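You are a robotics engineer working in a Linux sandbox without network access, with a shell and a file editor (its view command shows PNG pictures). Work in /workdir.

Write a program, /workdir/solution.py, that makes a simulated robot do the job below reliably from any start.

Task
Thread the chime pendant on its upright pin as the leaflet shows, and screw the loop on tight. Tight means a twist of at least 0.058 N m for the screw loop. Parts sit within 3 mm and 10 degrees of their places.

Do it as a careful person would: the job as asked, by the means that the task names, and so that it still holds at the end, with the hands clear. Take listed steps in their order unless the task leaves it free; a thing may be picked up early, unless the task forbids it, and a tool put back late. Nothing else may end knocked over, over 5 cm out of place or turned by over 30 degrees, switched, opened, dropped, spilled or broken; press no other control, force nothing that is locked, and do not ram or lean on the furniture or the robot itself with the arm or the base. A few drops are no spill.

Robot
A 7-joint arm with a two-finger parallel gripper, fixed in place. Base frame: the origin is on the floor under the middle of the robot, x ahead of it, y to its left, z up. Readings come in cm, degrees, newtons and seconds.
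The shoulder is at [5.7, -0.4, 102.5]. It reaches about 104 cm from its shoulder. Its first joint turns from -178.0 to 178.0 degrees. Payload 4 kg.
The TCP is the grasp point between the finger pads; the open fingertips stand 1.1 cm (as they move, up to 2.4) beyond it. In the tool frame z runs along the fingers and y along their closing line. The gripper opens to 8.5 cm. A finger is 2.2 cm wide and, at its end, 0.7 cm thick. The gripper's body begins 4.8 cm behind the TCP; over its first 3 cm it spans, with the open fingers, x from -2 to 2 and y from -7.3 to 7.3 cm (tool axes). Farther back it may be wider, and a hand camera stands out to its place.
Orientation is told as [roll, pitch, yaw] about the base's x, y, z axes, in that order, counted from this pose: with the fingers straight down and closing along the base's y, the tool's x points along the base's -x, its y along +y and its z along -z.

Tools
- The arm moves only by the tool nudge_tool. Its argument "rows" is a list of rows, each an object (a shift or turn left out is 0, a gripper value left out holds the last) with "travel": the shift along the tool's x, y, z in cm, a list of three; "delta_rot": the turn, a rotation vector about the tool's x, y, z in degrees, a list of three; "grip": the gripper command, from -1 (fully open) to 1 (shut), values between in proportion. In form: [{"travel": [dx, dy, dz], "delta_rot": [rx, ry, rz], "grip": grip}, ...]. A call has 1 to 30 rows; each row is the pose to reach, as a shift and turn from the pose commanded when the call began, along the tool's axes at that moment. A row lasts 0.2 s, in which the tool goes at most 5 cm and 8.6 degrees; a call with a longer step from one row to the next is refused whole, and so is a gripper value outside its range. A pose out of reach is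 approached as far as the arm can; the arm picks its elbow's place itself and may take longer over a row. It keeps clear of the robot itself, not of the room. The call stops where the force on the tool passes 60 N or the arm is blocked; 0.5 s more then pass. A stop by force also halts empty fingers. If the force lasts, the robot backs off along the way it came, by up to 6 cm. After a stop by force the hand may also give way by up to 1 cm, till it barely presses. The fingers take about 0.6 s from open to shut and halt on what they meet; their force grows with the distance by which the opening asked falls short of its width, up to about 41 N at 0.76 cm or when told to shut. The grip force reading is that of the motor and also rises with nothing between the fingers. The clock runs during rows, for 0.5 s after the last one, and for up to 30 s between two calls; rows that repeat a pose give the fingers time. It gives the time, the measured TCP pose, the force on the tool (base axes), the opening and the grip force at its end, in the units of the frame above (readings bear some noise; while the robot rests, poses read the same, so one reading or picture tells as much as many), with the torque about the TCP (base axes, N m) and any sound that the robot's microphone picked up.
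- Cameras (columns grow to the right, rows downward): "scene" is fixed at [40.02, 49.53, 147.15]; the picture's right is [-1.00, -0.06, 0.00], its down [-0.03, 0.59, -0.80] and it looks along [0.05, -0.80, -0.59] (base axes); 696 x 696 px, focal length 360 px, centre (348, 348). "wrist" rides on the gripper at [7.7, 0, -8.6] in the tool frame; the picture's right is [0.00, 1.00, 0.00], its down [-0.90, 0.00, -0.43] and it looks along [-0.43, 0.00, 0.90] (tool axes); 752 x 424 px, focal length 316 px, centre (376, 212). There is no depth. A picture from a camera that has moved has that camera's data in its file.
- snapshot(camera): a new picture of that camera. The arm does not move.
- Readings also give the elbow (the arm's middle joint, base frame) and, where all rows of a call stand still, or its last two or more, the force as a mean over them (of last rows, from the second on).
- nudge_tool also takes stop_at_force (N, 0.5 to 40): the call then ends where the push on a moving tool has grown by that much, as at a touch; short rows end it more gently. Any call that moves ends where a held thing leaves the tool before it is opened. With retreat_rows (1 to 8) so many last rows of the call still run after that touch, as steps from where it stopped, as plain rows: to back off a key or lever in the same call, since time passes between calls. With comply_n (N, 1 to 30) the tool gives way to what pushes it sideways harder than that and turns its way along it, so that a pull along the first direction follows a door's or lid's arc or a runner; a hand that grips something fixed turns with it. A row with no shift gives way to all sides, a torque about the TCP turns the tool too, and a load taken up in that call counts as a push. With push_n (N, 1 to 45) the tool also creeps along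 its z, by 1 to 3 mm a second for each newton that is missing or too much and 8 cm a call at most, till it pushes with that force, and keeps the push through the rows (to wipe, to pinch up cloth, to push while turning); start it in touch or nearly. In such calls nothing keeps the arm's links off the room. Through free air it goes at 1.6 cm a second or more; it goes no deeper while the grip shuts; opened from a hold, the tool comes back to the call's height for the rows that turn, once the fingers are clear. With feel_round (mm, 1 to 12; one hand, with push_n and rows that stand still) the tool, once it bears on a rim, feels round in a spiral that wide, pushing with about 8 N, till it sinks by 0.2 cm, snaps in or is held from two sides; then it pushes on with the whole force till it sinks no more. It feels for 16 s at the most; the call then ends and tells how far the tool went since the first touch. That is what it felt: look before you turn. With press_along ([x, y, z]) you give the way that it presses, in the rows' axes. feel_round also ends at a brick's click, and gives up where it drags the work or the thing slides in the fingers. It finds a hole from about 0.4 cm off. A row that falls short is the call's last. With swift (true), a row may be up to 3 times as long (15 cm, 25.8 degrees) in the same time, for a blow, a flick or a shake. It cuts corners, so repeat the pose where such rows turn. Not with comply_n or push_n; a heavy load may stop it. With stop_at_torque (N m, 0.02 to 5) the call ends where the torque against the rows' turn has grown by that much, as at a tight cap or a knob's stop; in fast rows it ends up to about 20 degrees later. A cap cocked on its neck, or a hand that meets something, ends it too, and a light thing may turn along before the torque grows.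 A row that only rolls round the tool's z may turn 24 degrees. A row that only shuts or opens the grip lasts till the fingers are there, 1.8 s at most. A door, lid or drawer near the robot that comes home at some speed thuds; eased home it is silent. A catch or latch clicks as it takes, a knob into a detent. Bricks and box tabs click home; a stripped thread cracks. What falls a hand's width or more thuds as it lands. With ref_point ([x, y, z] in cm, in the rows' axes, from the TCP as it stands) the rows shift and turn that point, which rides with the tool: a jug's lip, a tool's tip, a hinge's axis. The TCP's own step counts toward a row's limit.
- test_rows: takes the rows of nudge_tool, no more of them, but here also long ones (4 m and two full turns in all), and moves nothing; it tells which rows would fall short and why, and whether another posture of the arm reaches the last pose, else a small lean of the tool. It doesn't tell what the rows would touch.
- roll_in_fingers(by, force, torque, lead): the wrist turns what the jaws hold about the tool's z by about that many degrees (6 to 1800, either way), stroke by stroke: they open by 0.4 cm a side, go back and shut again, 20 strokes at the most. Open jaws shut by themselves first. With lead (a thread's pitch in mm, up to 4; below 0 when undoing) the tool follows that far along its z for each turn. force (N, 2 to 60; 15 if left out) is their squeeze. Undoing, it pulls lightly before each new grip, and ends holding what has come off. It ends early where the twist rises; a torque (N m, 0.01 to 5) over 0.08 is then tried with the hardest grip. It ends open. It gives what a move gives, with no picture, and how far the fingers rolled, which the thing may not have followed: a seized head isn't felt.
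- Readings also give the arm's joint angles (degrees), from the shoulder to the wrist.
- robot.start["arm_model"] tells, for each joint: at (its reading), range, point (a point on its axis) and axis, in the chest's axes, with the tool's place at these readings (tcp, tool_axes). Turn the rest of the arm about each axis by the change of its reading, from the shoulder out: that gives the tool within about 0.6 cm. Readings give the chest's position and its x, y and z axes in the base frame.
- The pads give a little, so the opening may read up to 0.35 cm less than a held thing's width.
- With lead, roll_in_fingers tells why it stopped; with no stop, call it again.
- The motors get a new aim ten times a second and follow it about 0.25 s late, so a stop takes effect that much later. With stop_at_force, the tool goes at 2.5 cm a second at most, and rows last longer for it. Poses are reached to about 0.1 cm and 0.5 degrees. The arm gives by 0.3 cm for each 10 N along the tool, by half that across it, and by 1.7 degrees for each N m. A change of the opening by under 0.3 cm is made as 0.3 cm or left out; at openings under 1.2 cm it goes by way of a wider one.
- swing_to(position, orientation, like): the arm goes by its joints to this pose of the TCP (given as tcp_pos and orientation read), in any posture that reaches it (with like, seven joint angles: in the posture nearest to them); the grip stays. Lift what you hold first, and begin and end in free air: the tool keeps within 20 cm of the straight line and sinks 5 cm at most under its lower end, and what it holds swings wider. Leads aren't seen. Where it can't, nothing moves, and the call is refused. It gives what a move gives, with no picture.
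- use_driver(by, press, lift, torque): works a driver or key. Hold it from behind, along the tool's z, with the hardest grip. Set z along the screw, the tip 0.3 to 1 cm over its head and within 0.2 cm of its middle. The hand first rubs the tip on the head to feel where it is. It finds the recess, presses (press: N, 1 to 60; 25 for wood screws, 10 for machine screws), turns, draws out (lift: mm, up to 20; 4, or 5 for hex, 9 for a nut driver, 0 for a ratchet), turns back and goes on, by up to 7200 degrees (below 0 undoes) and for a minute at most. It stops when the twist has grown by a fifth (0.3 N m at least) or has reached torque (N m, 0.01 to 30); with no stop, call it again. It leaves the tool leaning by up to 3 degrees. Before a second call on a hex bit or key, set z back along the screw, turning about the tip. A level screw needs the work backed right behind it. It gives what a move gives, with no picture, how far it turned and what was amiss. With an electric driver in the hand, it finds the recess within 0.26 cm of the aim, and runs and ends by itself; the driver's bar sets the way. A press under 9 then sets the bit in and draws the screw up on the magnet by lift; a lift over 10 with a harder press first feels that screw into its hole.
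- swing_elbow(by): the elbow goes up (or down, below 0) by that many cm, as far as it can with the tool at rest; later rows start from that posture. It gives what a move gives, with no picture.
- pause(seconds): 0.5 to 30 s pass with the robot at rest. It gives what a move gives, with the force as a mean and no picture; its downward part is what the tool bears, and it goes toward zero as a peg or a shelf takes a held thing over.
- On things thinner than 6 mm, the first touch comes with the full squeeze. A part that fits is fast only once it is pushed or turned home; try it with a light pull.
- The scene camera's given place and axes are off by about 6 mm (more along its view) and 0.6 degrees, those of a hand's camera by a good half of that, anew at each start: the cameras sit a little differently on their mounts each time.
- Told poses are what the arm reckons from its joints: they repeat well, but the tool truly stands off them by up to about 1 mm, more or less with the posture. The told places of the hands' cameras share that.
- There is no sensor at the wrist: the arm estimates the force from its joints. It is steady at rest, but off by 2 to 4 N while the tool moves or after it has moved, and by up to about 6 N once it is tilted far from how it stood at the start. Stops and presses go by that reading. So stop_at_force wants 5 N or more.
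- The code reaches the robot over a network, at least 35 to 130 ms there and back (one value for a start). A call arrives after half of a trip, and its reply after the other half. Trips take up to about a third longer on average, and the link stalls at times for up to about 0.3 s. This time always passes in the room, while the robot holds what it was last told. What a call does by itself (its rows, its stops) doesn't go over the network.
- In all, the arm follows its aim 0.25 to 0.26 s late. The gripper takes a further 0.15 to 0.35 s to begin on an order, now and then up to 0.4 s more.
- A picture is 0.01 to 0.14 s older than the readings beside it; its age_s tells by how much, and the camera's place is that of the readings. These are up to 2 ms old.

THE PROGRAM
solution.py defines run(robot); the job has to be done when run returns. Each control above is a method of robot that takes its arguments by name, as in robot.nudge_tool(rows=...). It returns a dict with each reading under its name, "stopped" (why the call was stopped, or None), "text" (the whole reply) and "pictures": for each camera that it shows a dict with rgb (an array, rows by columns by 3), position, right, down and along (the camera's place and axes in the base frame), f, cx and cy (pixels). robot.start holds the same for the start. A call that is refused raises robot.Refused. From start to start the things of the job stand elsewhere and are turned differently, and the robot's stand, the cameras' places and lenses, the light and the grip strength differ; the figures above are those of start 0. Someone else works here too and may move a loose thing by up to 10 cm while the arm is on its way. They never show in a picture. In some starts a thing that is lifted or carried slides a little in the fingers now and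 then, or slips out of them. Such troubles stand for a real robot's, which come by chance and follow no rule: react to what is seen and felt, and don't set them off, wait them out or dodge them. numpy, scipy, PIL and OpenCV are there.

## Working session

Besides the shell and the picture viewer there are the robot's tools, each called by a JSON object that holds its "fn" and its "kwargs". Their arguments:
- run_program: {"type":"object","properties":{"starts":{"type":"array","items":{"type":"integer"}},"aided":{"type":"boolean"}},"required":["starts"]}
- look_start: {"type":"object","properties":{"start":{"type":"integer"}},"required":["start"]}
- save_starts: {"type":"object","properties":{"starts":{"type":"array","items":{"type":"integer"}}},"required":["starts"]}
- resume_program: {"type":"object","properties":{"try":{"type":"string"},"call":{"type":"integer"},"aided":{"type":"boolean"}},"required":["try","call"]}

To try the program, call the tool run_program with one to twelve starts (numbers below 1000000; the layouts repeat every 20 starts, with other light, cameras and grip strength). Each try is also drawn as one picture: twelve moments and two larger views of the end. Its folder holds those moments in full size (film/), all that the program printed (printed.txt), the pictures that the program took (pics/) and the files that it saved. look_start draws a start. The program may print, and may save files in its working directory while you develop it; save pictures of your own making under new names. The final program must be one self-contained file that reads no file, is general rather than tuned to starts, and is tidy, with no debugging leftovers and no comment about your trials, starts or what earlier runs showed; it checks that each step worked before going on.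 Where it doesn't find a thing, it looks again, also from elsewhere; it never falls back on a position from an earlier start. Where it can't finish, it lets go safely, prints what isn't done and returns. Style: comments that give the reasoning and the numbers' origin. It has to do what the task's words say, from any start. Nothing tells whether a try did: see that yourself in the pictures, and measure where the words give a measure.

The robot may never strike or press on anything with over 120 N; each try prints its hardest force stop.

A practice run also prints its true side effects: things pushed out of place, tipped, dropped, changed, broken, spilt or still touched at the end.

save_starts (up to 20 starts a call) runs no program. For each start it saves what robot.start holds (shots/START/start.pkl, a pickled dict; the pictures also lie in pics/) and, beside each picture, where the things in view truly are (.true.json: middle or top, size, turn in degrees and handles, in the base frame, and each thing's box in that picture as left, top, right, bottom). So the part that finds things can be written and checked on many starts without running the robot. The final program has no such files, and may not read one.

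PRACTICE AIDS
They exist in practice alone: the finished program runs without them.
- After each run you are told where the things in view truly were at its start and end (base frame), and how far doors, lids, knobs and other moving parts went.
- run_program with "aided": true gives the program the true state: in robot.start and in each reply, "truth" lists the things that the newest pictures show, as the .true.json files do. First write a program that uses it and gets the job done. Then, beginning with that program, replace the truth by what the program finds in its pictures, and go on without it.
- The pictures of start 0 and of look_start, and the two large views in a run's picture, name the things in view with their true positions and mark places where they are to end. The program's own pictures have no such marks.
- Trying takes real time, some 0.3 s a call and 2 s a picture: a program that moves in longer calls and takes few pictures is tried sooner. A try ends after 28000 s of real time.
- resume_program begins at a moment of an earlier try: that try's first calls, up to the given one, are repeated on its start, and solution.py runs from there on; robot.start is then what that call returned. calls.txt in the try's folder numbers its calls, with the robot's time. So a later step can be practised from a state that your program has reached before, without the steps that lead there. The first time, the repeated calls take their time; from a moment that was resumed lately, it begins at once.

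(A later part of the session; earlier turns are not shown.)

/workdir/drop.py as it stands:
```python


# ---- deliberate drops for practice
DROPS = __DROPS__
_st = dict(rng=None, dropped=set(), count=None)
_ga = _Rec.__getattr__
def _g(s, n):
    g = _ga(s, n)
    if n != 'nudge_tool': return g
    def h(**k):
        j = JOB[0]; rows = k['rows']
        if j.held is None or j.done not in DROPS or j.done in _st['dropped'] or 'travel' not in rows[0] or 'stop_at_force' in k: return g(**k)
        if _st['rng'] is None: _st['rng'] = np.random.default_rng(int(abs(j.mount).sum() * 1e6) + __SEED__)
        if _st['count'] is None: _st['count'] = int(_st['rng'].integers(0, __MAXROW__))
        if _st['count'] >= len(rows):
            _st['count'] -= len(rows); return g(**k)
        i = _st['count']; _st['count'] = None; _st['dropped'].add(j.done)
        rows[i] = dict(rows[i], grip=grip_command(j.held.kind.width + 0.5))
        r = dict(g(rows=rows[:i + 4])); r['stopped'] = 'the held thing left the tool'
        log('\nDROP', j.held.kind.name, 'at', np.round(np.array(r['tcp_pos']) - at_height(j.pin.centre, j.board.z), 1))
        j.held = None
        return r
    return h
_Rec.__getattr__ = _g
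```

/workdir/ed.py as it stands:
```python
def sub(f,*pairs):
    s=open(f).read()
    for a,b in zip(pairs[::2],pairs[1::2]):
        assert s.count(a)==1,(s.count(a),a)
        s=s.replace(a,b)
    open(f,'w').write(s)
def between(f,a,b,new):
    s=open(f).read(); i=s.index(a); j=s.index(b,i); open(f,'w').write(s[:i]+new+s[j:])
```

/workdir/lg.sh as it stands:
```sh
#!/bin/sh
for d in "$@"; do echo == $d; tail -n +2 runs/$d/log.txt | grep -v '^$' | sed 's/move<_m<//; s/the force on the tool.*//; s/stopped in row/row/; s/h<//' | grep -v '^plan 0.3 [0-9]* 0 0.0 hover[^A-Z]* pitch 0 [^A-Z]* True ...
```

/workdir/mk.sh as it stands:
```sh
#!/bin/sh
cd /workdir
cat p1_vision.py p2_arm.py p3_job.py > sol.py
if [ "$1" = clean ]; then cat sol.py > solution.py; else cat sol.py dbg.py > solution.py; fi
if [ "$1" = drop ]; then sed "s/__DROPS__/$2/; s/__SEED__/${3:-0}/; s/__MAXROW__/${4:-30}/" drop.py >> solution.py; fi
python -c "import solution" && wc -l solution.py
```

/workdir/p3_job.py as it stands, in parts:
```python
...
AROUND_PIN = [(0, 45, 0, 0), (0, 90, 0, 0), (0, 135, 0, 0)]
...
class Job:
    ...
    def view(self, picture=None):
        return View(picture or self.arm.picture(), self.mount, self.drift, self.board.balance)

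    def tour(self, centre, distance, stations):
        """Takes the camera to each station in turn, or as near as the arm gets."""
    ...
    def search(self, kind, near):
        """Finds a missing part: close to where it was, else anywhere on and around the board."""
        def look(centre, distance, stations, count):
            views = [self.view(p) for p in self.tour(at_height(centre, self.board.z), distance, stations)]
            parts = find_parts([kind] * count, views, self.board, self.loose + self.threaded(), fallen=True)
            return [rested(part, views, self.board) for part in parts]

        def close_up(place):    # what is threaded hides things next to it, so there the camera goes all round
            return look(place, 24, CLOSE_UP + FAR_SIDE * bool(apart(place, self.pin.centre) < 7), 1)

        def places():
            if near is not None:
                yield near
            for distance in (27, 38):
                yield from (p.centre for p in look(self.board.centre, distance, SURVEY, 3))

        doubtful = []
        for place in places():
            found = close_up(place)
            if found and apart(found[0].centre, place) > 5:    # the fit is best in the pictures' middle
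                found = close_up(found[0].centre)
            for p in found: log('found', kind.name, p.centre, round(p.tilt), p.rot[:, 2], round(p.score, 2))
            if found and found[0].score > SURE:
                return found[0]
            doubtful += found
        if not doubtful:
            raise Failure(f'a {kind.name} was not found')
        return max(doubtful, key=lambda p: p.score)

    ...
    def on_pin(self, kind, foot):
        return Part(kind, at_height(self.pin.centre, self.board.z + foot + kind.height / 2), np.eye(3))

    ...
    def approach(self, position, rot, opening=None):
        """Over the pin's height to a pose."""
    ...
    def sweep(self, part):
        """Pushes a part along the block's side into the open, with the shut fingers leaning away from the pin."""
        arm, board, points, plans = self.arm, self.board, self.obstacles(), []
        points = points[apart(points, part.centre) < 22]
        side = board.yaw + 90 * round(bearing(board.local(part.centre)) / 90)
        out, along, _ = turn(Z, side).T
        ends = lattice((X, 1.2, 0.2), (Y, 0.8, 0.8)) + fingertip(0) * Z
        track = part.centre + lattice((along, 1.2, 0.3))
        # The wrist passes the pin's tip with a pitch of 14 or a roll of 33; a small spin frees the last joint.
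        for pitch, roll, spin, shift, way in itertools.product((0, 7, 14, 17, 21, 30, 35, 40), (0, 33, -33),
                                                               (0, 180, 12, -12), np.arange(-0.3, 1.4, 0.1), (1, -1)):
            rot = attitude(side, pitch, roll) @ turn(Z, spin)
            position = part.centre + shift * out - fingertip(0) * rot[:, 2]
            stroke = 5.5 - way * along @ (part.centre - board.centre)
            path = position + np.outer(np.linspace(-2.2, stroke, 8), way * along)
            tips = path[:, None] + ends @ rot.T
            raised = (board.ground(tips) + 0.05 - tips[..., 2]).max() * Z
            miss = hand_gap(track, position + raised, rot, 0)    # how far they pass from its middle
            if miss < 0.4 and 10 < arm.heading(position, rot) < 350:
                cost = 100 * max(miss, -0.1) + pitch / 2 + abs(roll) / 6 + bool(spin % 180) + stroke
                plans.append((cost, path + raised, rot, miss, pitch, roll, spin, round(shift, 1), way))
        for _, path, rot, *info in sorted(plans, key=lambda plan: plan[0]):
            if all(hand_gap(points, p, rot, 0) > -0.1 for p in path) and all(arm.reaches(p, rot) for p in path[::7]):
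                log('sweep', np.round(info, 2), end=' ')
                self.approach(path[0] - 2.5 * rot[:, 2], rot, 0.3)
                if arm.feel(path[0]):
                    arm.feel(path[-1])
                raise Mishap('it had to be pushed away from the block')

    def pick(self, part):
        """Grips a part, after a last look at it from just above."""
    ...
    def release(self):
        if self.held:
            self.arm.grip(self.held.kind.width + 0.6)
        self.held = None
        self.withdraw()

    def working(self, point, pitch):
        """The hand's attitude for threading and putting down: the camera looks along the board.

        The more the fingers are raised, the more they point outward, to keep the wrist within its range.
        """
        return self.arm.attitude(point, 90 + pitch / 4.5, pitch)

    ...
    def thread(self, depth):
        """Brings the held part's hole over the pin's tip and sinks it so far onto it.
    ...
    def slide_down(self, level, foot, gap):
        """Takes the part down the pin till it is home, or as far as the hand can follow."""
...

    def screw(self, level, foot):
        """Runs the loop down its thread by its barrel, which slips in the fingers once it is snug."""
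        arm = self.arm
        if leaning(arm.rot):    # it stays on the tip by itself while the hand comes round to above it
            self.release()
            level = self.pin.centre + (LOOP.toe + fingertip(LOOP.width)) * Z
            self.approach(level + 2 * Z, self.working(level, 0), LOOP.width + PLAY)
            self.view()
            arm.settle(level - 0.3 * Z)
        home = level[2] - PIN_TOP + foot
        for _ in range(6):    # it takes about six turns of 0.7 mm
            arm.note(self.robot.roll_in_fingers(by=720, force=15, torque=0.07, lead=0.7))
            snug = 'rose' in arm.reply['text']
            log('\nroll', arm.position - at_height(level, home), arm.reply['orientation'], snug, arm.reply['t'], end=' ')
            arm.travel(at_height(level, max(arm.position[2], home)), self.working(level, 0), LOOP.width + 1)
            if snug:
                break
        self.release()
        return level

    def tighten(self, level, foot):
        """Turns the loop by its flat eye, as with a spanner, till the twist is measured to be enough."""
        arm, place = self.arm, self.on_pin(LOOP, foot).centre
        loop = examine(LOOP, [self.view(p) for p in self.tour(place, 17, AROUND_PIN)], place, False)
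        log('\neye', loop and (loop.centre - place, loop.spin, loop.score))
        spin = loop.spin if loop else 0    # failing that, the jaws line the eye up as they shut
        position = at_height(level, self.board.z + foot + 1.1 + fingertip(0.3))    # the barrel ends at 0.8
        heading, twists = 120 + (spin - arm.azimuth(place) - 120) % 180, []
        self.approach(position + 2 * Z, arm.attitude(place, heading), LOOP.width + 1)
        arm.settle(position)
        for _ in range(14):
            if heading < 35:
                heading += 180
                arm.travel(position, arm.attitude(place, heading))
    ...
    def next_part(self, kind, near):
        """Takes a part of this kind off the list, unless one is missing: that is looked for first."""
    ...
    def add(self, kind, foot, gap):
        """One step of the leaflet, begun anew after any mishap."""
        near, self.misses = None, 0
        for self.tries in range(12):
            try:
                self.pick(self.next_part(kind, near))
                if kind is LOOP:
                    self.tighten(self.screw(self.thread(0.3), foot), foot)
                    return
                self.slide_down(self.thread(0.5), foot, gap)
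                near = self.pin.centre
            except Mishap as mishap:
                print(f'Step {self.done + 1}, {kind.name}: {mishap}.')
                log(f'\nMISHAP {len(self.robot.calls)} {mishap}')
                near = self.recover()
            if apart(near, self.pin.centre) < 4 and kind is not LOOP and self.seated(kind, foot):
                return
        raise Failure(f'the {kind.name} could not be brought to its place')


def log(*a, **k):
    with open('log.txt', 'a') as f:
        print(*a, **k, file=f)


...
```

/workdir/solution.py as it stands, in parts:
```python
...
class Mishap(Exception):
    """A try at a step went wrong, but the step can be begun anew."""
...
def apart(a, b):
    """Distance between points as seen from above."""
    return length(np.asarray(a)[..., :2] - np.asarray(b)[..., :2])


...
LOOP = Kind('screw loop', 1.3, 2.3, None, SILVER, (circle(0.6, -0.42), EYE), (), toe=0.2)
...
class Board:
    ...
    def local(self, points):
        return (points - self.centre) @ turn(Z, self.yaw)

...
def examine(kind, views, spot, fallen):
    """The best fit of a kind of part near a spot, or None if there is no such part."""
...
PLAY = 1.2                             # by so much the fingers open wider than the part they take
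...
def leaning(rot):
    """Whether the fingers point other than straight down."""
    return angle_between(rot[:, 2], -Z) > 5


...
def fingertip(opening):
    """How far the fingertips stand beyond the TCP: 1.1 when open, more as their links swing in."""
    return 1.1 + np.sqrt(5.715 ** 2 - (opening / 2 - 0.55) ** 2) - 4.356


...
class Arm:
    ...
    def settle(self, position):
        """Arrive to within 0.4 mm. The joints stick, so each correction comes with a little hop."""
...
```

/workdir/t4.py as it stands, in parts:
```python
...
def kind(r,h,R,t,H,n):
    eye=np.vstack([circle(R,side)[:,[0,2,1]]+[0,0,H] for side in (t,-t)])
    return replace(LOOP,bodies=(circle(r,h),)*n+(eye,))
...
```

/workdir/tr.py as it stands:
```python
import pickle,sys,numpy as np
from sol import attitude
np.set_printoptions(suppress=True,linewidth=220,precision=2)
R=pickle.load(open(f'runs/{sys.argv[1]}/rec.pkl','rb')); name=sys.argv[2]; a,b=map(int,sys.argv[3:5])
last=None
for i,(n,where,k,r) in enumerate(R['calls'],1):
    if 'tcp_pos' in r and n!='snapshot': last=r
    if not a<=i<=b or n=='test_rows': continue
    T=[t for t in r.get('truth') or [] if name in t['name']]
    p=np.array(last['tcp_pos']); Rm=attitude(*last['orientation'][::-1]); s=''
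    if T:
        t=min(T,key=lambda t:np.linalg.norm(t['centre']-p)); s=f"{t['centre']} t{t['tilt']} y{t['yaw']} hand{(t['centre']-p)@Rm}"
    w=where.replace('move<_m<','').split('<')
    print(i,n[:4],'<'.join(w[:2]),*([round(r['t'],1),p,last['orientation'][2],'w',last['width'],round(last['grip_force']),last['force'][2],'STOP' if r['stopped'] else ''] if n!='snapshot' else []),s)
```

{"fn": "run_program", "kwargs": {"starts": [50,51,52,53], "aided": true}}

```text
start 50: the program ran to its end; ended at 2739 s after 1461 calls; force stops 0; side effects: none; picture: runs/033_start50/film.png
truly, at the start (base frame, cm): carnelian bead middle [45.0, 13.0, 92.3], turned -90.0 degrees; fluted spacer middle [45.0, -3.0, 92.1], turned -90.0 degrees; pierced dome middle [54.5, 15.0, 92.6], turned -90.0 degrees; chime ball middle [45.0, 23.5, 92.6], turned -90.0 degrees; gilt band middle [54.5, 23.5, 92.3], turned -90.0 degrees; pierced dome middle [54.5, -5.0, 92.6], turned -90.0 degrees; fluted spacer middle [45.0, -8.2, 92.1], turned -90.0 degrees; turquoise bead middle [50.9, -13.5, 92.4], turned -90.0 degrees; lapis bead middle [45.0, 18.2, 92.3], turned -90.0 degrees; fluted spacer middle [45.0, -13.5, 92.1], turned -90.0 degrees; carnelian bead middle [56.7, -13.5, 92.3], turned -90.0 degrees; screw loop middle [44.3, 5.0, 93.0], turned -90.0 degrees; pendant pin middle [50.5, 5.0, 96.8], turned -90.0 degrees; bead board middle [50.5, 5.0, 91.4], turned -90.0 degrees; pendant leaflet middle [69.5, 5.8, 102.0], turned -90.0 degrees; binding wire spool middle [71.0, -17.5, 92.5], turned -90.0 degrees
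truly, at the end (base frame, cm): gilt band middle [50.5, 5.1, 96.2], turned -123.0 degrees; pierced dome middle [50.5, 5.1, 97.0], turned -29.0 degrees; bead board middle [50.5, 5.0, 91.4], turned -90.0 degrees; pendant leaflet middle [69.5, 5.8, 102.0], turned -90.0 degrees; medium doming die middle [71.0, 32.0, 92.6], turned -90.0 degrees
truly, parts that move: chain-nose pliers handle turns from 0 (shut) to 28 (open) degrees: 0 at the start, 0 to 0 on the way, 0 at the end
Step 1, carnelian bead: it slipped out of the fingers.
Step 2, fluted spacer: it slipped out of the fingers.
Step 3, pierced dome (cup): it slipped out of the fingers.
Step 3, pierced dome (cup): it has to be set down for a better grip.
Step 4, chime ball: it slipped out of the fingers.
Step 5, gilt band: it slipped out of the fingers.
Step 6, pierced dome (cap): it slipped out of the fingers.
Step 7, fluted spacer: it slipped out of the fingers.
Step 7, fluted spacer: the fingers did not close on its width.
Step 7, fluted spacer: it has to be set down for a better grip.
Step 8, turquoise bead: it slipped out of the fingers.
Step 9, lapis bead: it slipped out of the fingers.
Step 10, fluted spacer: it slipped out of the fingers.
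Step 10, fluted spacer: the fingers did not close on its width.
Step 10, fluted spacer: it has to be set down for a better grip.
Step 11, carnelian bead: it slipped out of the fingers.
Step 11, carnelian bead: it has to be set down for a better grip.
Step 12, screw loop: it slipped out of the fingers.
Step 12, screw loop: it is not where it was.
Step 12, screw loop: the fingers did not close on its width.
Step 12, screw loop: the fingers did not close on its width.
Step 12, screw loop: it is not where it was.
Stopped: the screw loop lies where the fingers can not take it. Not done: screw loop

start 51: the program ran to its end; ended at 1838 s after 975 calls; force stops 0; side effects: none; picture: runs/033_start51/film.png
truly, at the start (base frame, cm): carnelian bead middle [50.0, 13.0, 92.3], turned -90.0 degrees; fluted spacer middle [50.0, -3.0, 92.1], turned -90.0 degrees; pierced dome middle [59.5, 15.0, 92.6], turned -90.0 degrees; chime ball middle [50.0, 23.5, 92.6], turned -90.0 degrees; gilt band middle [59.5, 23.5, 92.3], turned -90.0 degrees; pierced dome middle [59.5, -5.0, 92.6], turned -90.0 degrees; fluted spacer middle [50.0, -8.2, 92.1], turned -90.0 degrees; turquoise bead middle [55.9, -13.5, 92.4], turned -90.0 degrees; lapis bead middle [50.0, 18.2, 92.3], turned -90.0 degrees; fluted spacer middle [50.0, -13.5, 92.1], turned -90.0 degrees; carnelian bead middle [61.7, -13.5, 92.3], turned -90.0 degrees; screw loop middle [49.3, 5.0, 93.0], turned -90.0 degrees; pendant pin middle [55.5, 5.0, 96.8], turned -90.0 degrees; bead board middle [55.5, 5.0, 91.4], turned -90.0 degrees; pendant leaflet middle [74.5, 5.8, 102.0], turned -90.0 degrees
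truly, at the end (base frame, cm): carnelian bead middle [55.5, 5.0, 101.1], turned -46.0 degrees; fluted spacer middle [55.5, 5.0, 94.3], turned -72.0 degrees; pierced dome middle [55.5, 5.0, 95.3], turned 106.0 degrees; chime ball middle [55.5, 5.0, 95.7], turned -54.0 degrees; gilt band middle [55.5, 5.0, 96.2], turned -81.0 degrees; pierced dome middle [55.5, 5.0, 97.0], turned 69.0 degrees; fluted spacer middle [55.5, 5.0, 100.4], turned 48.0 degrees; turquoise bead middle [55.5, 5.0, 98.8], turned -46.0 degrees; lapis bead middle [55.5, 5.0, 99.7], turned 120.0 degrees; fluted spacer middle [55.5, 5.0, 98.0], turned -45.0 degrees; carnelian bead middle [55.5, 5.0, 93.6], turned -56.0 degrees; screw loop middle [55.5, 5.0, 102.7], turned 45.0 degrees; bead board middle [55.5, 5.0, 91.4], turned -90.0 degrees; pendant leaflet middle [74.5, 5.8, 102.0], turned -90.0 degrees; binding wire spool middle [76.0, -17.5, 92.5], turned -90.0 degrees; medium doming die middle [76.0, 32.0, 92.6], turned -90.0 degrees
truly, parts that move: spark button slides from 0 (shut) to 5 (open) mm: -0 at the start, -0 to -0 on the way, -0 at the end; gas knob turns from 0 (shut) to 90 (open) degrees: 0 at the start, 0 to 0 on the way, 0 at the end
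Step 1, carnelian bead: it slipped out of the fingers.
Step 2, fluted spacer: it slipped out of the fingers.
Step 3, pierced dome (cup): it slipped out of the fingers.
Step 3, pierced dome (cup): it has to be set down for a better grip.
Step 4, chime ball: it slipped out of the fingers.
Step 5, gilt band: it slipped out of the fingers.
Step 5, gilt band: it has to be set down for a better grip.
Step 6, pierced dome (cap): it slipped out of the fingers.
Step 6, pierced dome (cap): it has to be set down for a better grip.
Step 6, pierced dome (cap): it has to be set down for a better grip.
Step 6, pierced dome (cap): it has to be set down for a better grip.
Step 7, fluted spacer: it slipped out of the fingers.
Step 8, turquoise bead: it slipped out of the fingers.
Step 9, lapis bead: it slipped out of the fingers.
Step 9, lapis bead: it had to be pushed away from the block.
Step 10, fluted spacer: it slipped out of the fingers.
Step 11, carnelian bead: it slipped out of the fingers.
Step 12, screw loop: it slipped out of the fingers.
The pendant is threaded and its loop is tight.

start 52: the program ran to its end; ended at 1957 s after 1047 calls; force stops 0; side effects: chime spacer1 on the floor; picture: runs/033_start52/film.png
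truly, at the start (base frame, cm): carnelian bead middle [50.0, 3.0, 92.3], turned -90.0 degrees; fluted spacer middle [50.0, -13.0, 92.1], turned -90.0 degrees; pierced dome middle [59.5, 5.0, 92.6], turned -90.0 degrees; chime ball middle [50.0, 13.5, 92.6], turned -90.0 degrees; gilt band middle [59.5, 13.5, 92.3], turned -90.0 degrees; pierced dome middle [59.5, -15.0, 92.6], turned -90.0 degrees; fluted spacer middle [50.0, -18.2, 92.1], turned -90.0 degrees; turquoise bead middle [55.9, -23.5, 92.4], turned -90.0 degrees; lapis bead middle [50.0, 8.2, 92.3], turned -90.0 degrees; fluted spacer middle [50.0, -23.5, 92.1], turned -90.0 degrees; carnelian bead middle [61.7, -23.5, 92.3], turned -90.0 degrees
truly, at the end (base frame, cm): pierced dome middle [55.5, -5.0, 95.3], turned -52.0 degrees; chime ball middle [55.5, -5.0, 95.7], turned -105.0 degrees; gilt band middle [55.5, -5.0, 96.2], turned -106.0 degrees; pierced dome middle [55.5, -5.0, 97.0], turned 48.0 degrees; turquoise bead middle [55.9, -23.5, 92.4], turned -90.0 degrees; lapis bead middle [50.0, 8.2, 92.3], turned -90.0 degrees; fluted spacer middle [50.0, -23.5, 92.1], turned -90.0 degrees; carnelian bead middle [61.7, -23.5, 92.3], turned -90.0 degrees; screw loop middle [49.3, -5.0, 93.0], turned -90.0 degrees; pendant pin middle [55.5, -5.0, 96.8], turned -90.0 degrees; bead board middle [55.5, -5.0, 91.4], turned -90.0 degrees; pendant leaflet middle [74.5, -4.2, 102.0], turned -90.0 degrees; parts dish middle [75.5, -38.0, 90.9], turned -90.0 degrees
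truly, parts that move: chain-nose pliers handle turns from 0 (shut) to 28 (open) degrees: 0 at the start, 0 to 0 on the way, 0 at the end
Step 1, carnelian bead: it slipped out of the fingers.
Step 2, fluted spacer: it slipped out of the fingers.
Step 3, pierced dome (cup): it slipped out of the fingers.
Step 4, chime ball: it slipped out of the fingers.
Step 5, gilt band: it slipped out of the fingers.
Step 5, gilt band: it moved in the fingers.
Step 6, pierced dome (cap): it slipped out of the fingers.
Step 7, fluted spacer: it slipped out of the fingers.
Step 7, fluted spacer: it slipped out of the fingers.
Step 7, fluted spacer: it is not where it was.
Step 7, fluted spacer: the fingers did not close on its width.
Step 7, fluted spacer: the fingers did not close on its width.
Step 7, fluted spacer: it is not where it was.
Step 7, fluted spacer: it is not where it was.
Step 7, fluted spacer: it is not where it was.
Step 7, fluted spacer: it is not where it was.
Stopped: a fluted spacer was not found. Not done: fluted spacer, turquoise bead, lapis bead, fluted spacer, carnelian bead, screw loop

start 53: the program ran to its end; ended at 2088 s after 1189 calls; force stops 0; side effects: none; picture: runs/033_start53/film.png
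truly, at the start (base frame, cm): carnelian bead middle [45.0, -2.0, 92.3], turned -90.0 degrees; fluted spacer middle [45.0, -18.0, 92.1], turned -90.0 degrees; pierced dome middle [54.5, 0.0, 92.6], turned -90.0 degrees; chime ball middle [45.0, 8.5, 92.6], turned -90.0 degrees; gilt band middle [54.5, 8.5, 92.3], turned -90.0 degrees; pierced dome middle [54.5, -20.0, 92.6], turned -90.0 degrees; fluted spacer middle [45.0, -23.2, 92.1], turned -90.0 degrees; turquoise bead middle [50.9, -28.5, 92.4], turned -90.0 degrees; lapis bead middle [45.0, 3.2, 92.3], turned -90.0 degrees; fluted spacer middle [45.0, -28.5, 92.1], turned -90.0 degrees; carnelian bead middle [56.7, -28.5, 92.3], turned -90.0 degrees; pendant pin middle [50.5, -10.0, 96.8], turned -90.0 degrees; bead board middle [50.5, -10.0, 91.4], turned -90.0 degrees
truly, at the end (base frame, cm): gilt band middle [50.4, -10.1, 96.2], turned -68.0 degrees; pierced dome middle [50.4, -10.0, 97.0], turned 171.0 degrees; bead board middle [50.5, -10.0, 91.4], turned -90.0 degrees; pendant leaflet middle [69.5, -9.2, 102.0], turned -90.0 degrees; medium doming die middle [71.0, 17.0, 92.6], turned -90.0 degrees
truly, parts that move: chain-nose pliers handle turns from 0 (shut) to 28 (open) degrees: 0 at the start, 0 to 0 on the way, 0 at the end
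Step 1, carnelian bead: it slipped out of the fingers.
Step 1, carnelian bead: it has to be set down for a better grip.
Step 2, fluted spacer: it slipped out of the fingers.
Step 3, pierced dome (cup): it slipped out of the fingers.
Step 3, pierced dome (cup): it has to be set down for a better grip.
Step 4, chime ball: it slipped out of the fingers.
Step 5, gilt band: it slipped out of the fingers.
Step 5, gilt band: it slipped out of the fingers.
Step 6, pierced dome (cap): it slipped out of the fingers.
Step 6, pierced dome (cap): it has to be set down for a better grip.
Step 7, fluted spacer: it slipped out of the fingers.
Step 8, turquoise bead: it slipped out of the fingers.
Step 9, lapis bead: it slipped out of the fingers.
Step 9, lapis bead: it has to be set down for a better grip.
Step 10, fluted spacer: it slipped out of the fingers.
Step 10, fluted spacer: the fingers did not close on its width.
Step 10, fluted spacer: it had to be pushed away from the block.
Step 10, fluted spacer: it had to be pushed away from the block.
Step 10, fluted spacer: it had to be pushed away from the block.
Step 10, fluted spacer: it had to be pushed away from the block.
Step 10, fluted spacer: it had to be pushed away from the block.
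Step 11, carnelian bead: it slipped out of the fingers.
Step 11, carnelian bead: it has to be set down for a better grip.
Step 12, screw loop: it slipped out of the fingers.
Stopped: the screw loop lies where the fingers can not take it. Not done: screw loop
```

```bash
cd /workdir; for s in 50 52 53; do echo "== $s"; ./lg.sh 033_start$s | grep -v short | grep -v '^seat' | awk -v s=$s '/DROP screw/ && s!=52 {p=1} /DROP fluted/ {n++; if (s==52 && n==2) p=1; if (s==53 && n==3) p=1} p' | cut -c1-190 | head -48; done
```

```text
== 50
DROP screw loop at [ 0.  -0.1 15.2]
MISHAP 957 it slipped out of the fingers
found screw loop [ 50.95 -13.4   92.33] 0 [0. 0. 1.] 0.9
plan 0.3 80 0 0.0 0.0 hover screw loop [ 0.05 -0.1 ] 0.26 
MISHAP 1074 it is not where it was
found screw loop [60.17 13.85 91.62] 67 [0.92 0.11 0.38] 1.18
plan 0.3 340 0 -0.75 0.19 hover screw loop [0.27 0.12] 1.22 
MISHAP 1141 the fingers did not close on its width
found screw loop [60.37 13.86 91.36] 75 [-0.5  -0.82  0.27] 1.23
plan 0.11 340 0 -0.75 0.46 hover screw loop [0.07 0.04] 1.3 
MISHAP 1258 the fingers did not close on its width
found screw loop [60.96 -0.71 92.53] 96 [ 0.99 -0.1  -0.11] 1.03
found screw loop [60.87 14.   90.63] 88 [-0.34 -0.94  0.03] 1.04
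found screw loop [60.33 13.58 91.37] 91 [-0.29 -0.96 -0.01] 1.22
plan 0.11 340 0 -0.75 0.45 hover screw loop [0.47 0.07] 0.81 
MISHAP 1391 it is not where it was
found screw loop [60.91 20.46 90.63] 79 [-0.52 -0.83  0.18] 1.31
== 52
DROP fluted spacer at [ -5.6 -13.2   4.4]
MISHAP 382 it slipped out of the fingers
found fluted spacer [ 49.98 -18.2   92.14] 0 [0. 0. 1.] 1.77
plan 0.3 80 0 0.0 0.0 hover luted spacer [-0.01  0.01] 1.65 grip [-0.01 -0.    2.25] 1.49 1.35 21   stop 411 travel<approach<carry<thread<add [55.56, -5.0, 106.3] [-0.1, -1.1, -1.1] 0.0 row 
MISHAP 411 it slipped out of the fingers
found fluted spacer [58.46 13.58 91.89] 49 [-0.05  0.76  0.65] 0.96
plan -0.12 330 -40 0.75 0.03 hover luted spacer [-0.48 -0.04] 0.9 
MISHAP 504 it is not where it was
found fluted spacer [61.54 13.52 91.44] 0 [0. 0. 1.] 0.96
found fluted spacer [61.57 13.52 91.44] 0 [0. 0. 1.] 0.96
plan 0.24 347 0 0.75 0.08 hover luted spacer [ 0.06 -0.05] 0.93 
MISHAP 590 the fingers did not close on its width
found fluted spacer [58.4  13.3  92.59] 48 [0.02 0.74 0.67] 0.88
found fluted spacer [61.58 13.52 91.44] 0 [0. 0. 1.] 0.93
plan 0.25 347 0 0.75 0.08 hover luted spacer [ 0.06 -0.06] 0.94 
MISHAP 663 the fingers did not close on its width
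found fluted spacer [58.42 13.58 91.89] 48 [0.02 0.74 0.67] 0.91
plan -0.1 330 -40 0.75 0.03 hover luted spacer [-0.44 -0.03] 0.9 
MISHAP 731 it is not where it was
found fluted spacer [58.46 13.56 91.89] 49 [-0.06  0.75  0.66] 0.96
plan -0.13 330 -40 0.75 0.03 hover luted spacer [-0.5   0.02] 0.88 
MISHAP 812 it is not where it was
found fluted spacer [58.38 13.29 92.59] 48 [0.01 0.75 0.66] 0.94
found fluted spacer [58.43 13.57 91.89] 49 [0.   0.75 0.66] 0.94
plan -0.1 330 -40 0.75 0.03 hover luted spacer [-0.46 -0.03] 0.86 
MISHAP 909 it is not where it was
found fluted spacer [58.42 13.28 92.59] 48 [-0.01  0.75  0.66] 0.89
plan 0.15 250 0 0.0 0.0 hover luted spacer [0.23 0.61] 0.54 
MISHAP 986 it is not where it was
== 53
DROP fluted spacer at [-0.  -3.5 15.2]
MISHAP 750 it slipped out of the fingers
found fluted spacer [ 50.57 -14.62  91.42] 0 [0. 0. 1.] 1.71
plan 0.3 270 25 -0.75 0.2 hover luted spacer [-0.01  0.01] 1.91   stop 795 grip<pick<add [50.4, -14.86, 93.94] [1.3, -2.6, 3.2] 0.03 row 1: the held thing left the tool; the commande
MISHAP 800 the fingers did not close on its width
found fluted spacer [ 51.67 -12.86  91.42] 0 [0. 0. 1.] 1.47
sweep [ -0.14  14.    33.   -12.     0.7   -1.  ] 
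MISHAP 827 it had to be pushed away from the block
found fluted spacer [ 49.53 -12.75  91.42] 0 [0. 0. 1.] 1.39
sweep [-0.07  7.   33.    0.    1.   -1.  ] 
MISHAP 865 it had to be pushed away from the block
found fluted spacer [ 48.67 -12.76  91.42] 0 [0. 0. 1.] 1.43
sweep [-0.14  0.   33.   12.    1.1  -1.  ] 
MISHAP 903 it had to be pushed away from the block
found fluted spacer [ 47.21 -12.76  91.42] 0 [0. 0. 1.] 1.71
sweep [ -0.2   0.  -33.    0.    0.9   1. ] 
MISHAP 927 it had to be pushed away from the block
found fluted spacer [ 47.26 -12.95  91.42] 0 [0. 0. 1.] 1.68
sweep [ -0.29   0.   -33.     0.     0.8    1.  ]   stop 951 feel<sweep<pick<add [46.49, -15.47, 93.9] [0.4, -2.9, 7.2] 0.2 row 11: 
  stop 953 feel<sweep<pick<add [46.49, -15.62, 93.88] [0.3, -0.8, 3.4] 0.23 row 4: 
  stop 955 feel<sweep<pick<add [46.42, -16.15, 93.93] [0.2, -2.9, 5.1] 0.2 row 5: 
  stop 957 feel<sweep<pick<add [46.45, -16.29, 93.86] [0.5, -1.6, 3.7] 0.23 row 3: 
MISHAP 957 it had to be pushed away from the block
found fluted spacer [ 47.14 -14.92  91.42] 0 [0. 0. 1.] 1.71
plan 0.12 220 0 0.0 0.08 hover luted spacer [-0.05  0.08] 1.75 grip [ 0.02 -0.04  2.21] 1.48 1.39 19 slide -0.04 pitch 0 tip [ 0.01 -0.03  0.  ] 1.15 slide 0.00 slide 0.00 seat [ 0.    0.   
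plan 0.3 20 0 0.0 0.0 hover rnelian bead [-0.01  0.01] 1.64 grip [-0.06 -0.08  2.11] 1.42 1.29 16 
DROP carnelian bead at [-0.  -4.4 15.2]
MISHAP 1014 it slipped out of the fingers
found carnelian bead [ 50.51 -15.69  91.62] 0 [0. 0. 1.] 1.64
plan 0.3 251 0 0.75 0.0 hover rnelian bead [-0.01  0.05] 1.65 grip [ 0.7  -0.    2.14] 1.58 1.29 16 
MISHAP 1043 it has to be set down for a better grip
found carnelian bead [50.45  2.87 91.62] 0 [0. 0. 1.] 1.75
plan 0.3 140 0 0.0 0.0 hover rnelian bead [-0.05  0.06] 1.82 grip [-0.09 -0.02  2.09] 1.55 1.29 16 slide 0.00 pitch 0 tip [-0.03 -0.04  0.  ] 1.17 slide 0.02 slide 0.02 seat [ 0.    0.   -0.
plan 0.26 160 0 0.0 0.0 hover screw loop [-0.06  0.08] 1.0 grip [ 0.  -0.   1.5] 1.0 1.29 20 slide 0.00 pitch 0 tip [-0.01 -0.02  0.  ] 1.38 slide 0.00 
roll [ 0.   -0.    0.31] [0.0, 0.0, 76.8] False 1846.1 
roll [-0.04  0.05  0.2 ] [0.6, -0.2, 77.7] False 1905.0 
DROP screw loop at [-0.1  0.1 13.2]
MISHAP 1113 it slipped out of the fingers
found screw loop [61.02 -9.02 90.62] 80 [-0.5   0.85  0.18] 1.19
```

```bash
cd /workdir; python tr.py 033_start53 "fluted spacer" 921 928; python tr.py 033_start53 "fluted spacer" 944 958;  python tr.py 033_start53 "fluted spacer" 858 866; grep -h "^board" runs/033_start53/log.txt | cut -c1-80; grep -h "^eye" runs/0[23]*/log.txt | sed 's/.*np.float64(\([0-9.]\{4\}\)[0-9]*))/\1/' | sort | tr '\n' ' '
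```

```text
922 nudg h<travel 1496.1 [ 39.41 -11.82 110.42] 99.8 w 8.51 0 2.6  [50.5, -10.1, 98.0] t0 y-67.0 hand[ 0.21 -7.68 14.87]
924 nudg h<travel 1499.5 [ 46.28 -13.27 110.36] -180.0 w 0.36 0 2.2  [50.5, -10.1, 98.0] t0 y-67.0 hand[ 4.16  4.04 12.13]
925 nudg h<travel 1501.6 [ 46.3  -13.24  95.79] -179.9 w 0.36 0 4.6  [47.2, -12.7, 91.4] t0 y61.0 hand[0.89 1.95 3.97]
926 nudg h<feel 1504.0 [ 46.32 -11.8   93.86] -179.8 w 0.36 0 7.5  [47.2, -12.5, 91.7] t35 y55.0 hand[0.87 1.77 1.42]
927 nudg h<feel 1507.5 [ 46.3  -16.88  93.62] -179.9 w 0.36 0 3.5  [47.2, -12.9, 91.4] t0 y61.0 hand[ 0.9  -2.12  4.03]
928 nudg h<travel 1508.9 [ 46.32 -19.05  97.  ] -179.9 w 0.36 0 4.3  [47.2, -12.9, 91.4] t0 y61.0 hand[ 0.88 -2.09  8.05]
946 nudg h<travel 1541.2 [ 42.15 -14.65 110.35] 97.4 w 8.51 0 2.1  [50.5, -10.1, 98.0] t0 y-67.0 hand[-3.44 -5.37 14.22]
948 nudg h<travel 1545.0 [ 46.42 -13.43 110.4 ] 179.7 w 0.2 0 2.7  [50.5, -10.1, 98.0] t0 y-67.0 hand[ 4.02  3.95 12.24]
949 nudg h<travel 1547.0 [ 46.46 -13.43  95.79] 179.8 w 0.2 0 3.6  [47.2, -12.9, 91.4] t0 y61.0 hand[0.73 1.95 3.97]
950 nudg h<feel 1549.4 [ 46.44 -12.03  93.72] 179.8 w 0.2 0 4.6  [47.2, -12.9, 91.4] t0 y61.0 hand[0.76 1.99 1.47]
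951 nudg h<feel 1552.1 [ 46.49 -15.47  93.9 ] 179.6 w 0.2 0 7.2 STOP [47.1, -14.9, 91.4] t0 y56.0 hand[0.6  0.88 2.41]
952 nudg h<feel 1553.3 [ 46.5  -15.44  93.9 ] 179.8 w 0.23 0 10.1  [47.1, -14.9, 91.4] t0 y56.0 hand[0.59 0.89 2.4 ]
953 nudg h<feel 1554.7 [ 46.49 -15.62  93.88] -179.9 w 0.23 0 3.4 STOP [47.1, -14.9, 91.4] t0 y56.0 hand[0.62 0.75 2.47]
954 nudg h<feel 1555.9 [ 46.47 -15.58  93.9 ] 179.9 w 0.23 0 8.3  [47.1, -14.9, 91.4] t0 y56.0 hand[0.61 0.78 2.47]
955 nudg h<feel 1557.4 [ 46.42 -16.15  93.93] -180.0 w 0.2 0 5.1 STOP [47.1, -14.9, 91.4] t0 y56.0 hand[0.66 0.35 2.81]
956 nudg h<feel 1558.6 [ 46.45 -16.13  93.93] 179.8 w 0.2 0 9.9  [47.1, -14.9, 91.4] t0 y56.0 hand[0.64 0.35 2.79]
957 nudg h<feel 1559.8 [ 46.45 -16.29  93.86] -180.0 w 0.23 0 3.7 STOP [47.1, -14.9, 91.4] t0 y57.0 hand[0.65 0.19 2.82]
958 nudg h<travel 1561.2 [ 46.45 -18.5   97.15] -180.0 w 0.2 0 2.3  [47.1, -14.9, 91.4] t0 y57.0 hand[0.65 0.14 6.78]
860 nudg h<travel 1366.0 [ 49.32 -12.3  110.34] -66.2 w 8.48 0 3.8  [50.5, -10.1, 98.0] t0 y-67.0 hand[ 4.09  1.99 11.74]
862 nudg h<travel 1368.4 [ 49.07 -14.24 110.32] -90.1 w 0.23 0 1.2  [50.5, -10.1, 98.0] t0 y-67.0 hand[ 2.63 -5.78 11.43]
863 nudg h<travel 1370.4 [ 49.04 -14.23  95.86] -90.0 w 0.23 0 1.5  [49.5, -12.7, 91.4] t0 y59.0 hand[ 0.98 -2.13  4.12]
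864 nudg h<feel 1372.8 [ 50.4  -14.04  93.81] -90.0 w 0.23 0 1.9  [49.5, -12.7, 91.4] t0 y59.0 hand[ 1.04 -2.15  1.65]
865 nudg h<feel 1377.2 [ 43.61 -13.98  93.9 ] -90.0 w 0.23 0 3.4  [48.7, -12.7, 91.4] t0 y57.0 hand[0.97 2.83 4.98]
866 nudg h<travel 1378.5 [ 41.43 -14.4   97.16] -90.0 w 0.23 0 2.6  [48.7, -12.7, 91.4] t0 y57.0 hand[1.   2.87 8.93]
board Board(centre=array([ 50.45, -10.06,  91.17]), yaw=-0.066497802734375, bala
0.97 1.12 1.15 1.16 1.22 1.22 1.23 1.25 1.25 1.26 1.28 1.29 1.30 1.31 1.34 1.34 1.35 1.36 1.36 1.38 1.43 1.46 
```

```bash
cd /workdir; python - <<'E'
from ed import *
sub('p3_job.py',
'''                cost = 100 * max(miss, -0.1) + pitch / 2 + abs(roll) / 6 + bool(spin % 180) + stroke
''','''                # Rolled fingers reach lower but may ride over a flat part, so the two ways take turns.
                cost = 100 * max(miss, -0.1) + pitch / 2 + abs(roll) * (self.tries % 2) + bool(spin % 180) + stroke
''',
'''            for distance in (27, 38):''','''            for distance in (27, 38, 31):''',
'''            doubtful += found
''','''            doubtful += [p for p in found if kind.wide or not on_post(p)]
''',
'''        def places():
''','''        def on_post(part):    # where a poor fit is that of the wood itself
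            return any(apart(post, self.board.local(part.centre)).min() < 0.45 for post in self.posts)

        def places():
''')
between('p3_job.py','''    def screw(self, level, foot):''','''        home = level[2]''','''    def loop_on_pin(self, foot):
        """The loop as it is seen on the pin's end, or None."""
        place = self.on_pin(LOOP, foot).centre
        loop = examine(LOOP, [self.view(p) for p in self.tour(place, 17, AROUND_PIN)], place, False)
        log('\\neye', loop and (loop.centre - place, round(loop.spin), round(loop.score, 2)))
        return loop if loop and apart(loop.centre, place) < 0.3 else None

    def screw(self, level, foot):
        """Runs the loop down its thread by its barrel, which slips in the fingers once it is snug."""
        arm = self.arm
        if leaning(arm.rot) or not self.held:    # it stays on the tip by itself while the hand comes round
            self.release()
            level = self.pin.centre + (LOOP.toe + fingertip(LOOP.width)) * Z
            self.approach(level + 2 * Z, self.working(level, 0), LOOP.width + PLAY)
            arm.settle(level - 0.3 * Z)
''')
between('p3_job.py','''        arm, place = self.arm, self.on_pin(LOOP, foot).centre
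''','''        spin = loop.spin if''','''        arm, place, loop = self.arm, self.pin.centre, self.loop_on_pin(foot)
''')
sub('p3_job.py','''                self.pick(self.next_part(kind, near))
                if kind is LOOP:
                    self.tighten(self.screw(self.thread(0.3), foot), foot)
                    return
                self.slide_down(self.thread(0.5), foot, gap)
''','''                level = None
                if not (kind is LOOP and self.tries and self.loop_on_pin(foot)):    # from a try that was broken off
                    self.pick(self.next_part(kind, near))
                    level = self.thread(0.3 if kind is LOOP else 0.5)
                if kind is LOOP:
                    self.tighten(self.screw(level, foot), foot)
                    return
                self.slide_down(level, foot, gap)
''')
E
./mk.sh; cat > eye.py <<'E'


# ---- harness: bare-pin look, and a break-off during screwing
_add = Job.add
def _a(self, kind, foot, gap):
    if kind is LOOP:
        global CLEAR
        c, CLEAR = CLEAR, 0; log('BARE', end=' '); self.loop_on_pin(foot); CLEAR = c
    return _add(self, kind, foot, gap)
Job.add = _a
_scr = Job.screw; _n = []
def _s(self, level, foot):
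    if not _n:
        _n.append(1)
        if int(abs(self.mount).sum() * 1e6) % 2: _scr(self, level, foot)
        else: self.release()
        raise Mishap('broken off')
    return _scr(self, level, foot)
Job.screw = _s
E
cat eye.py >> solution.py; python -c "import solution"
```

```text
1429 solution.py
```

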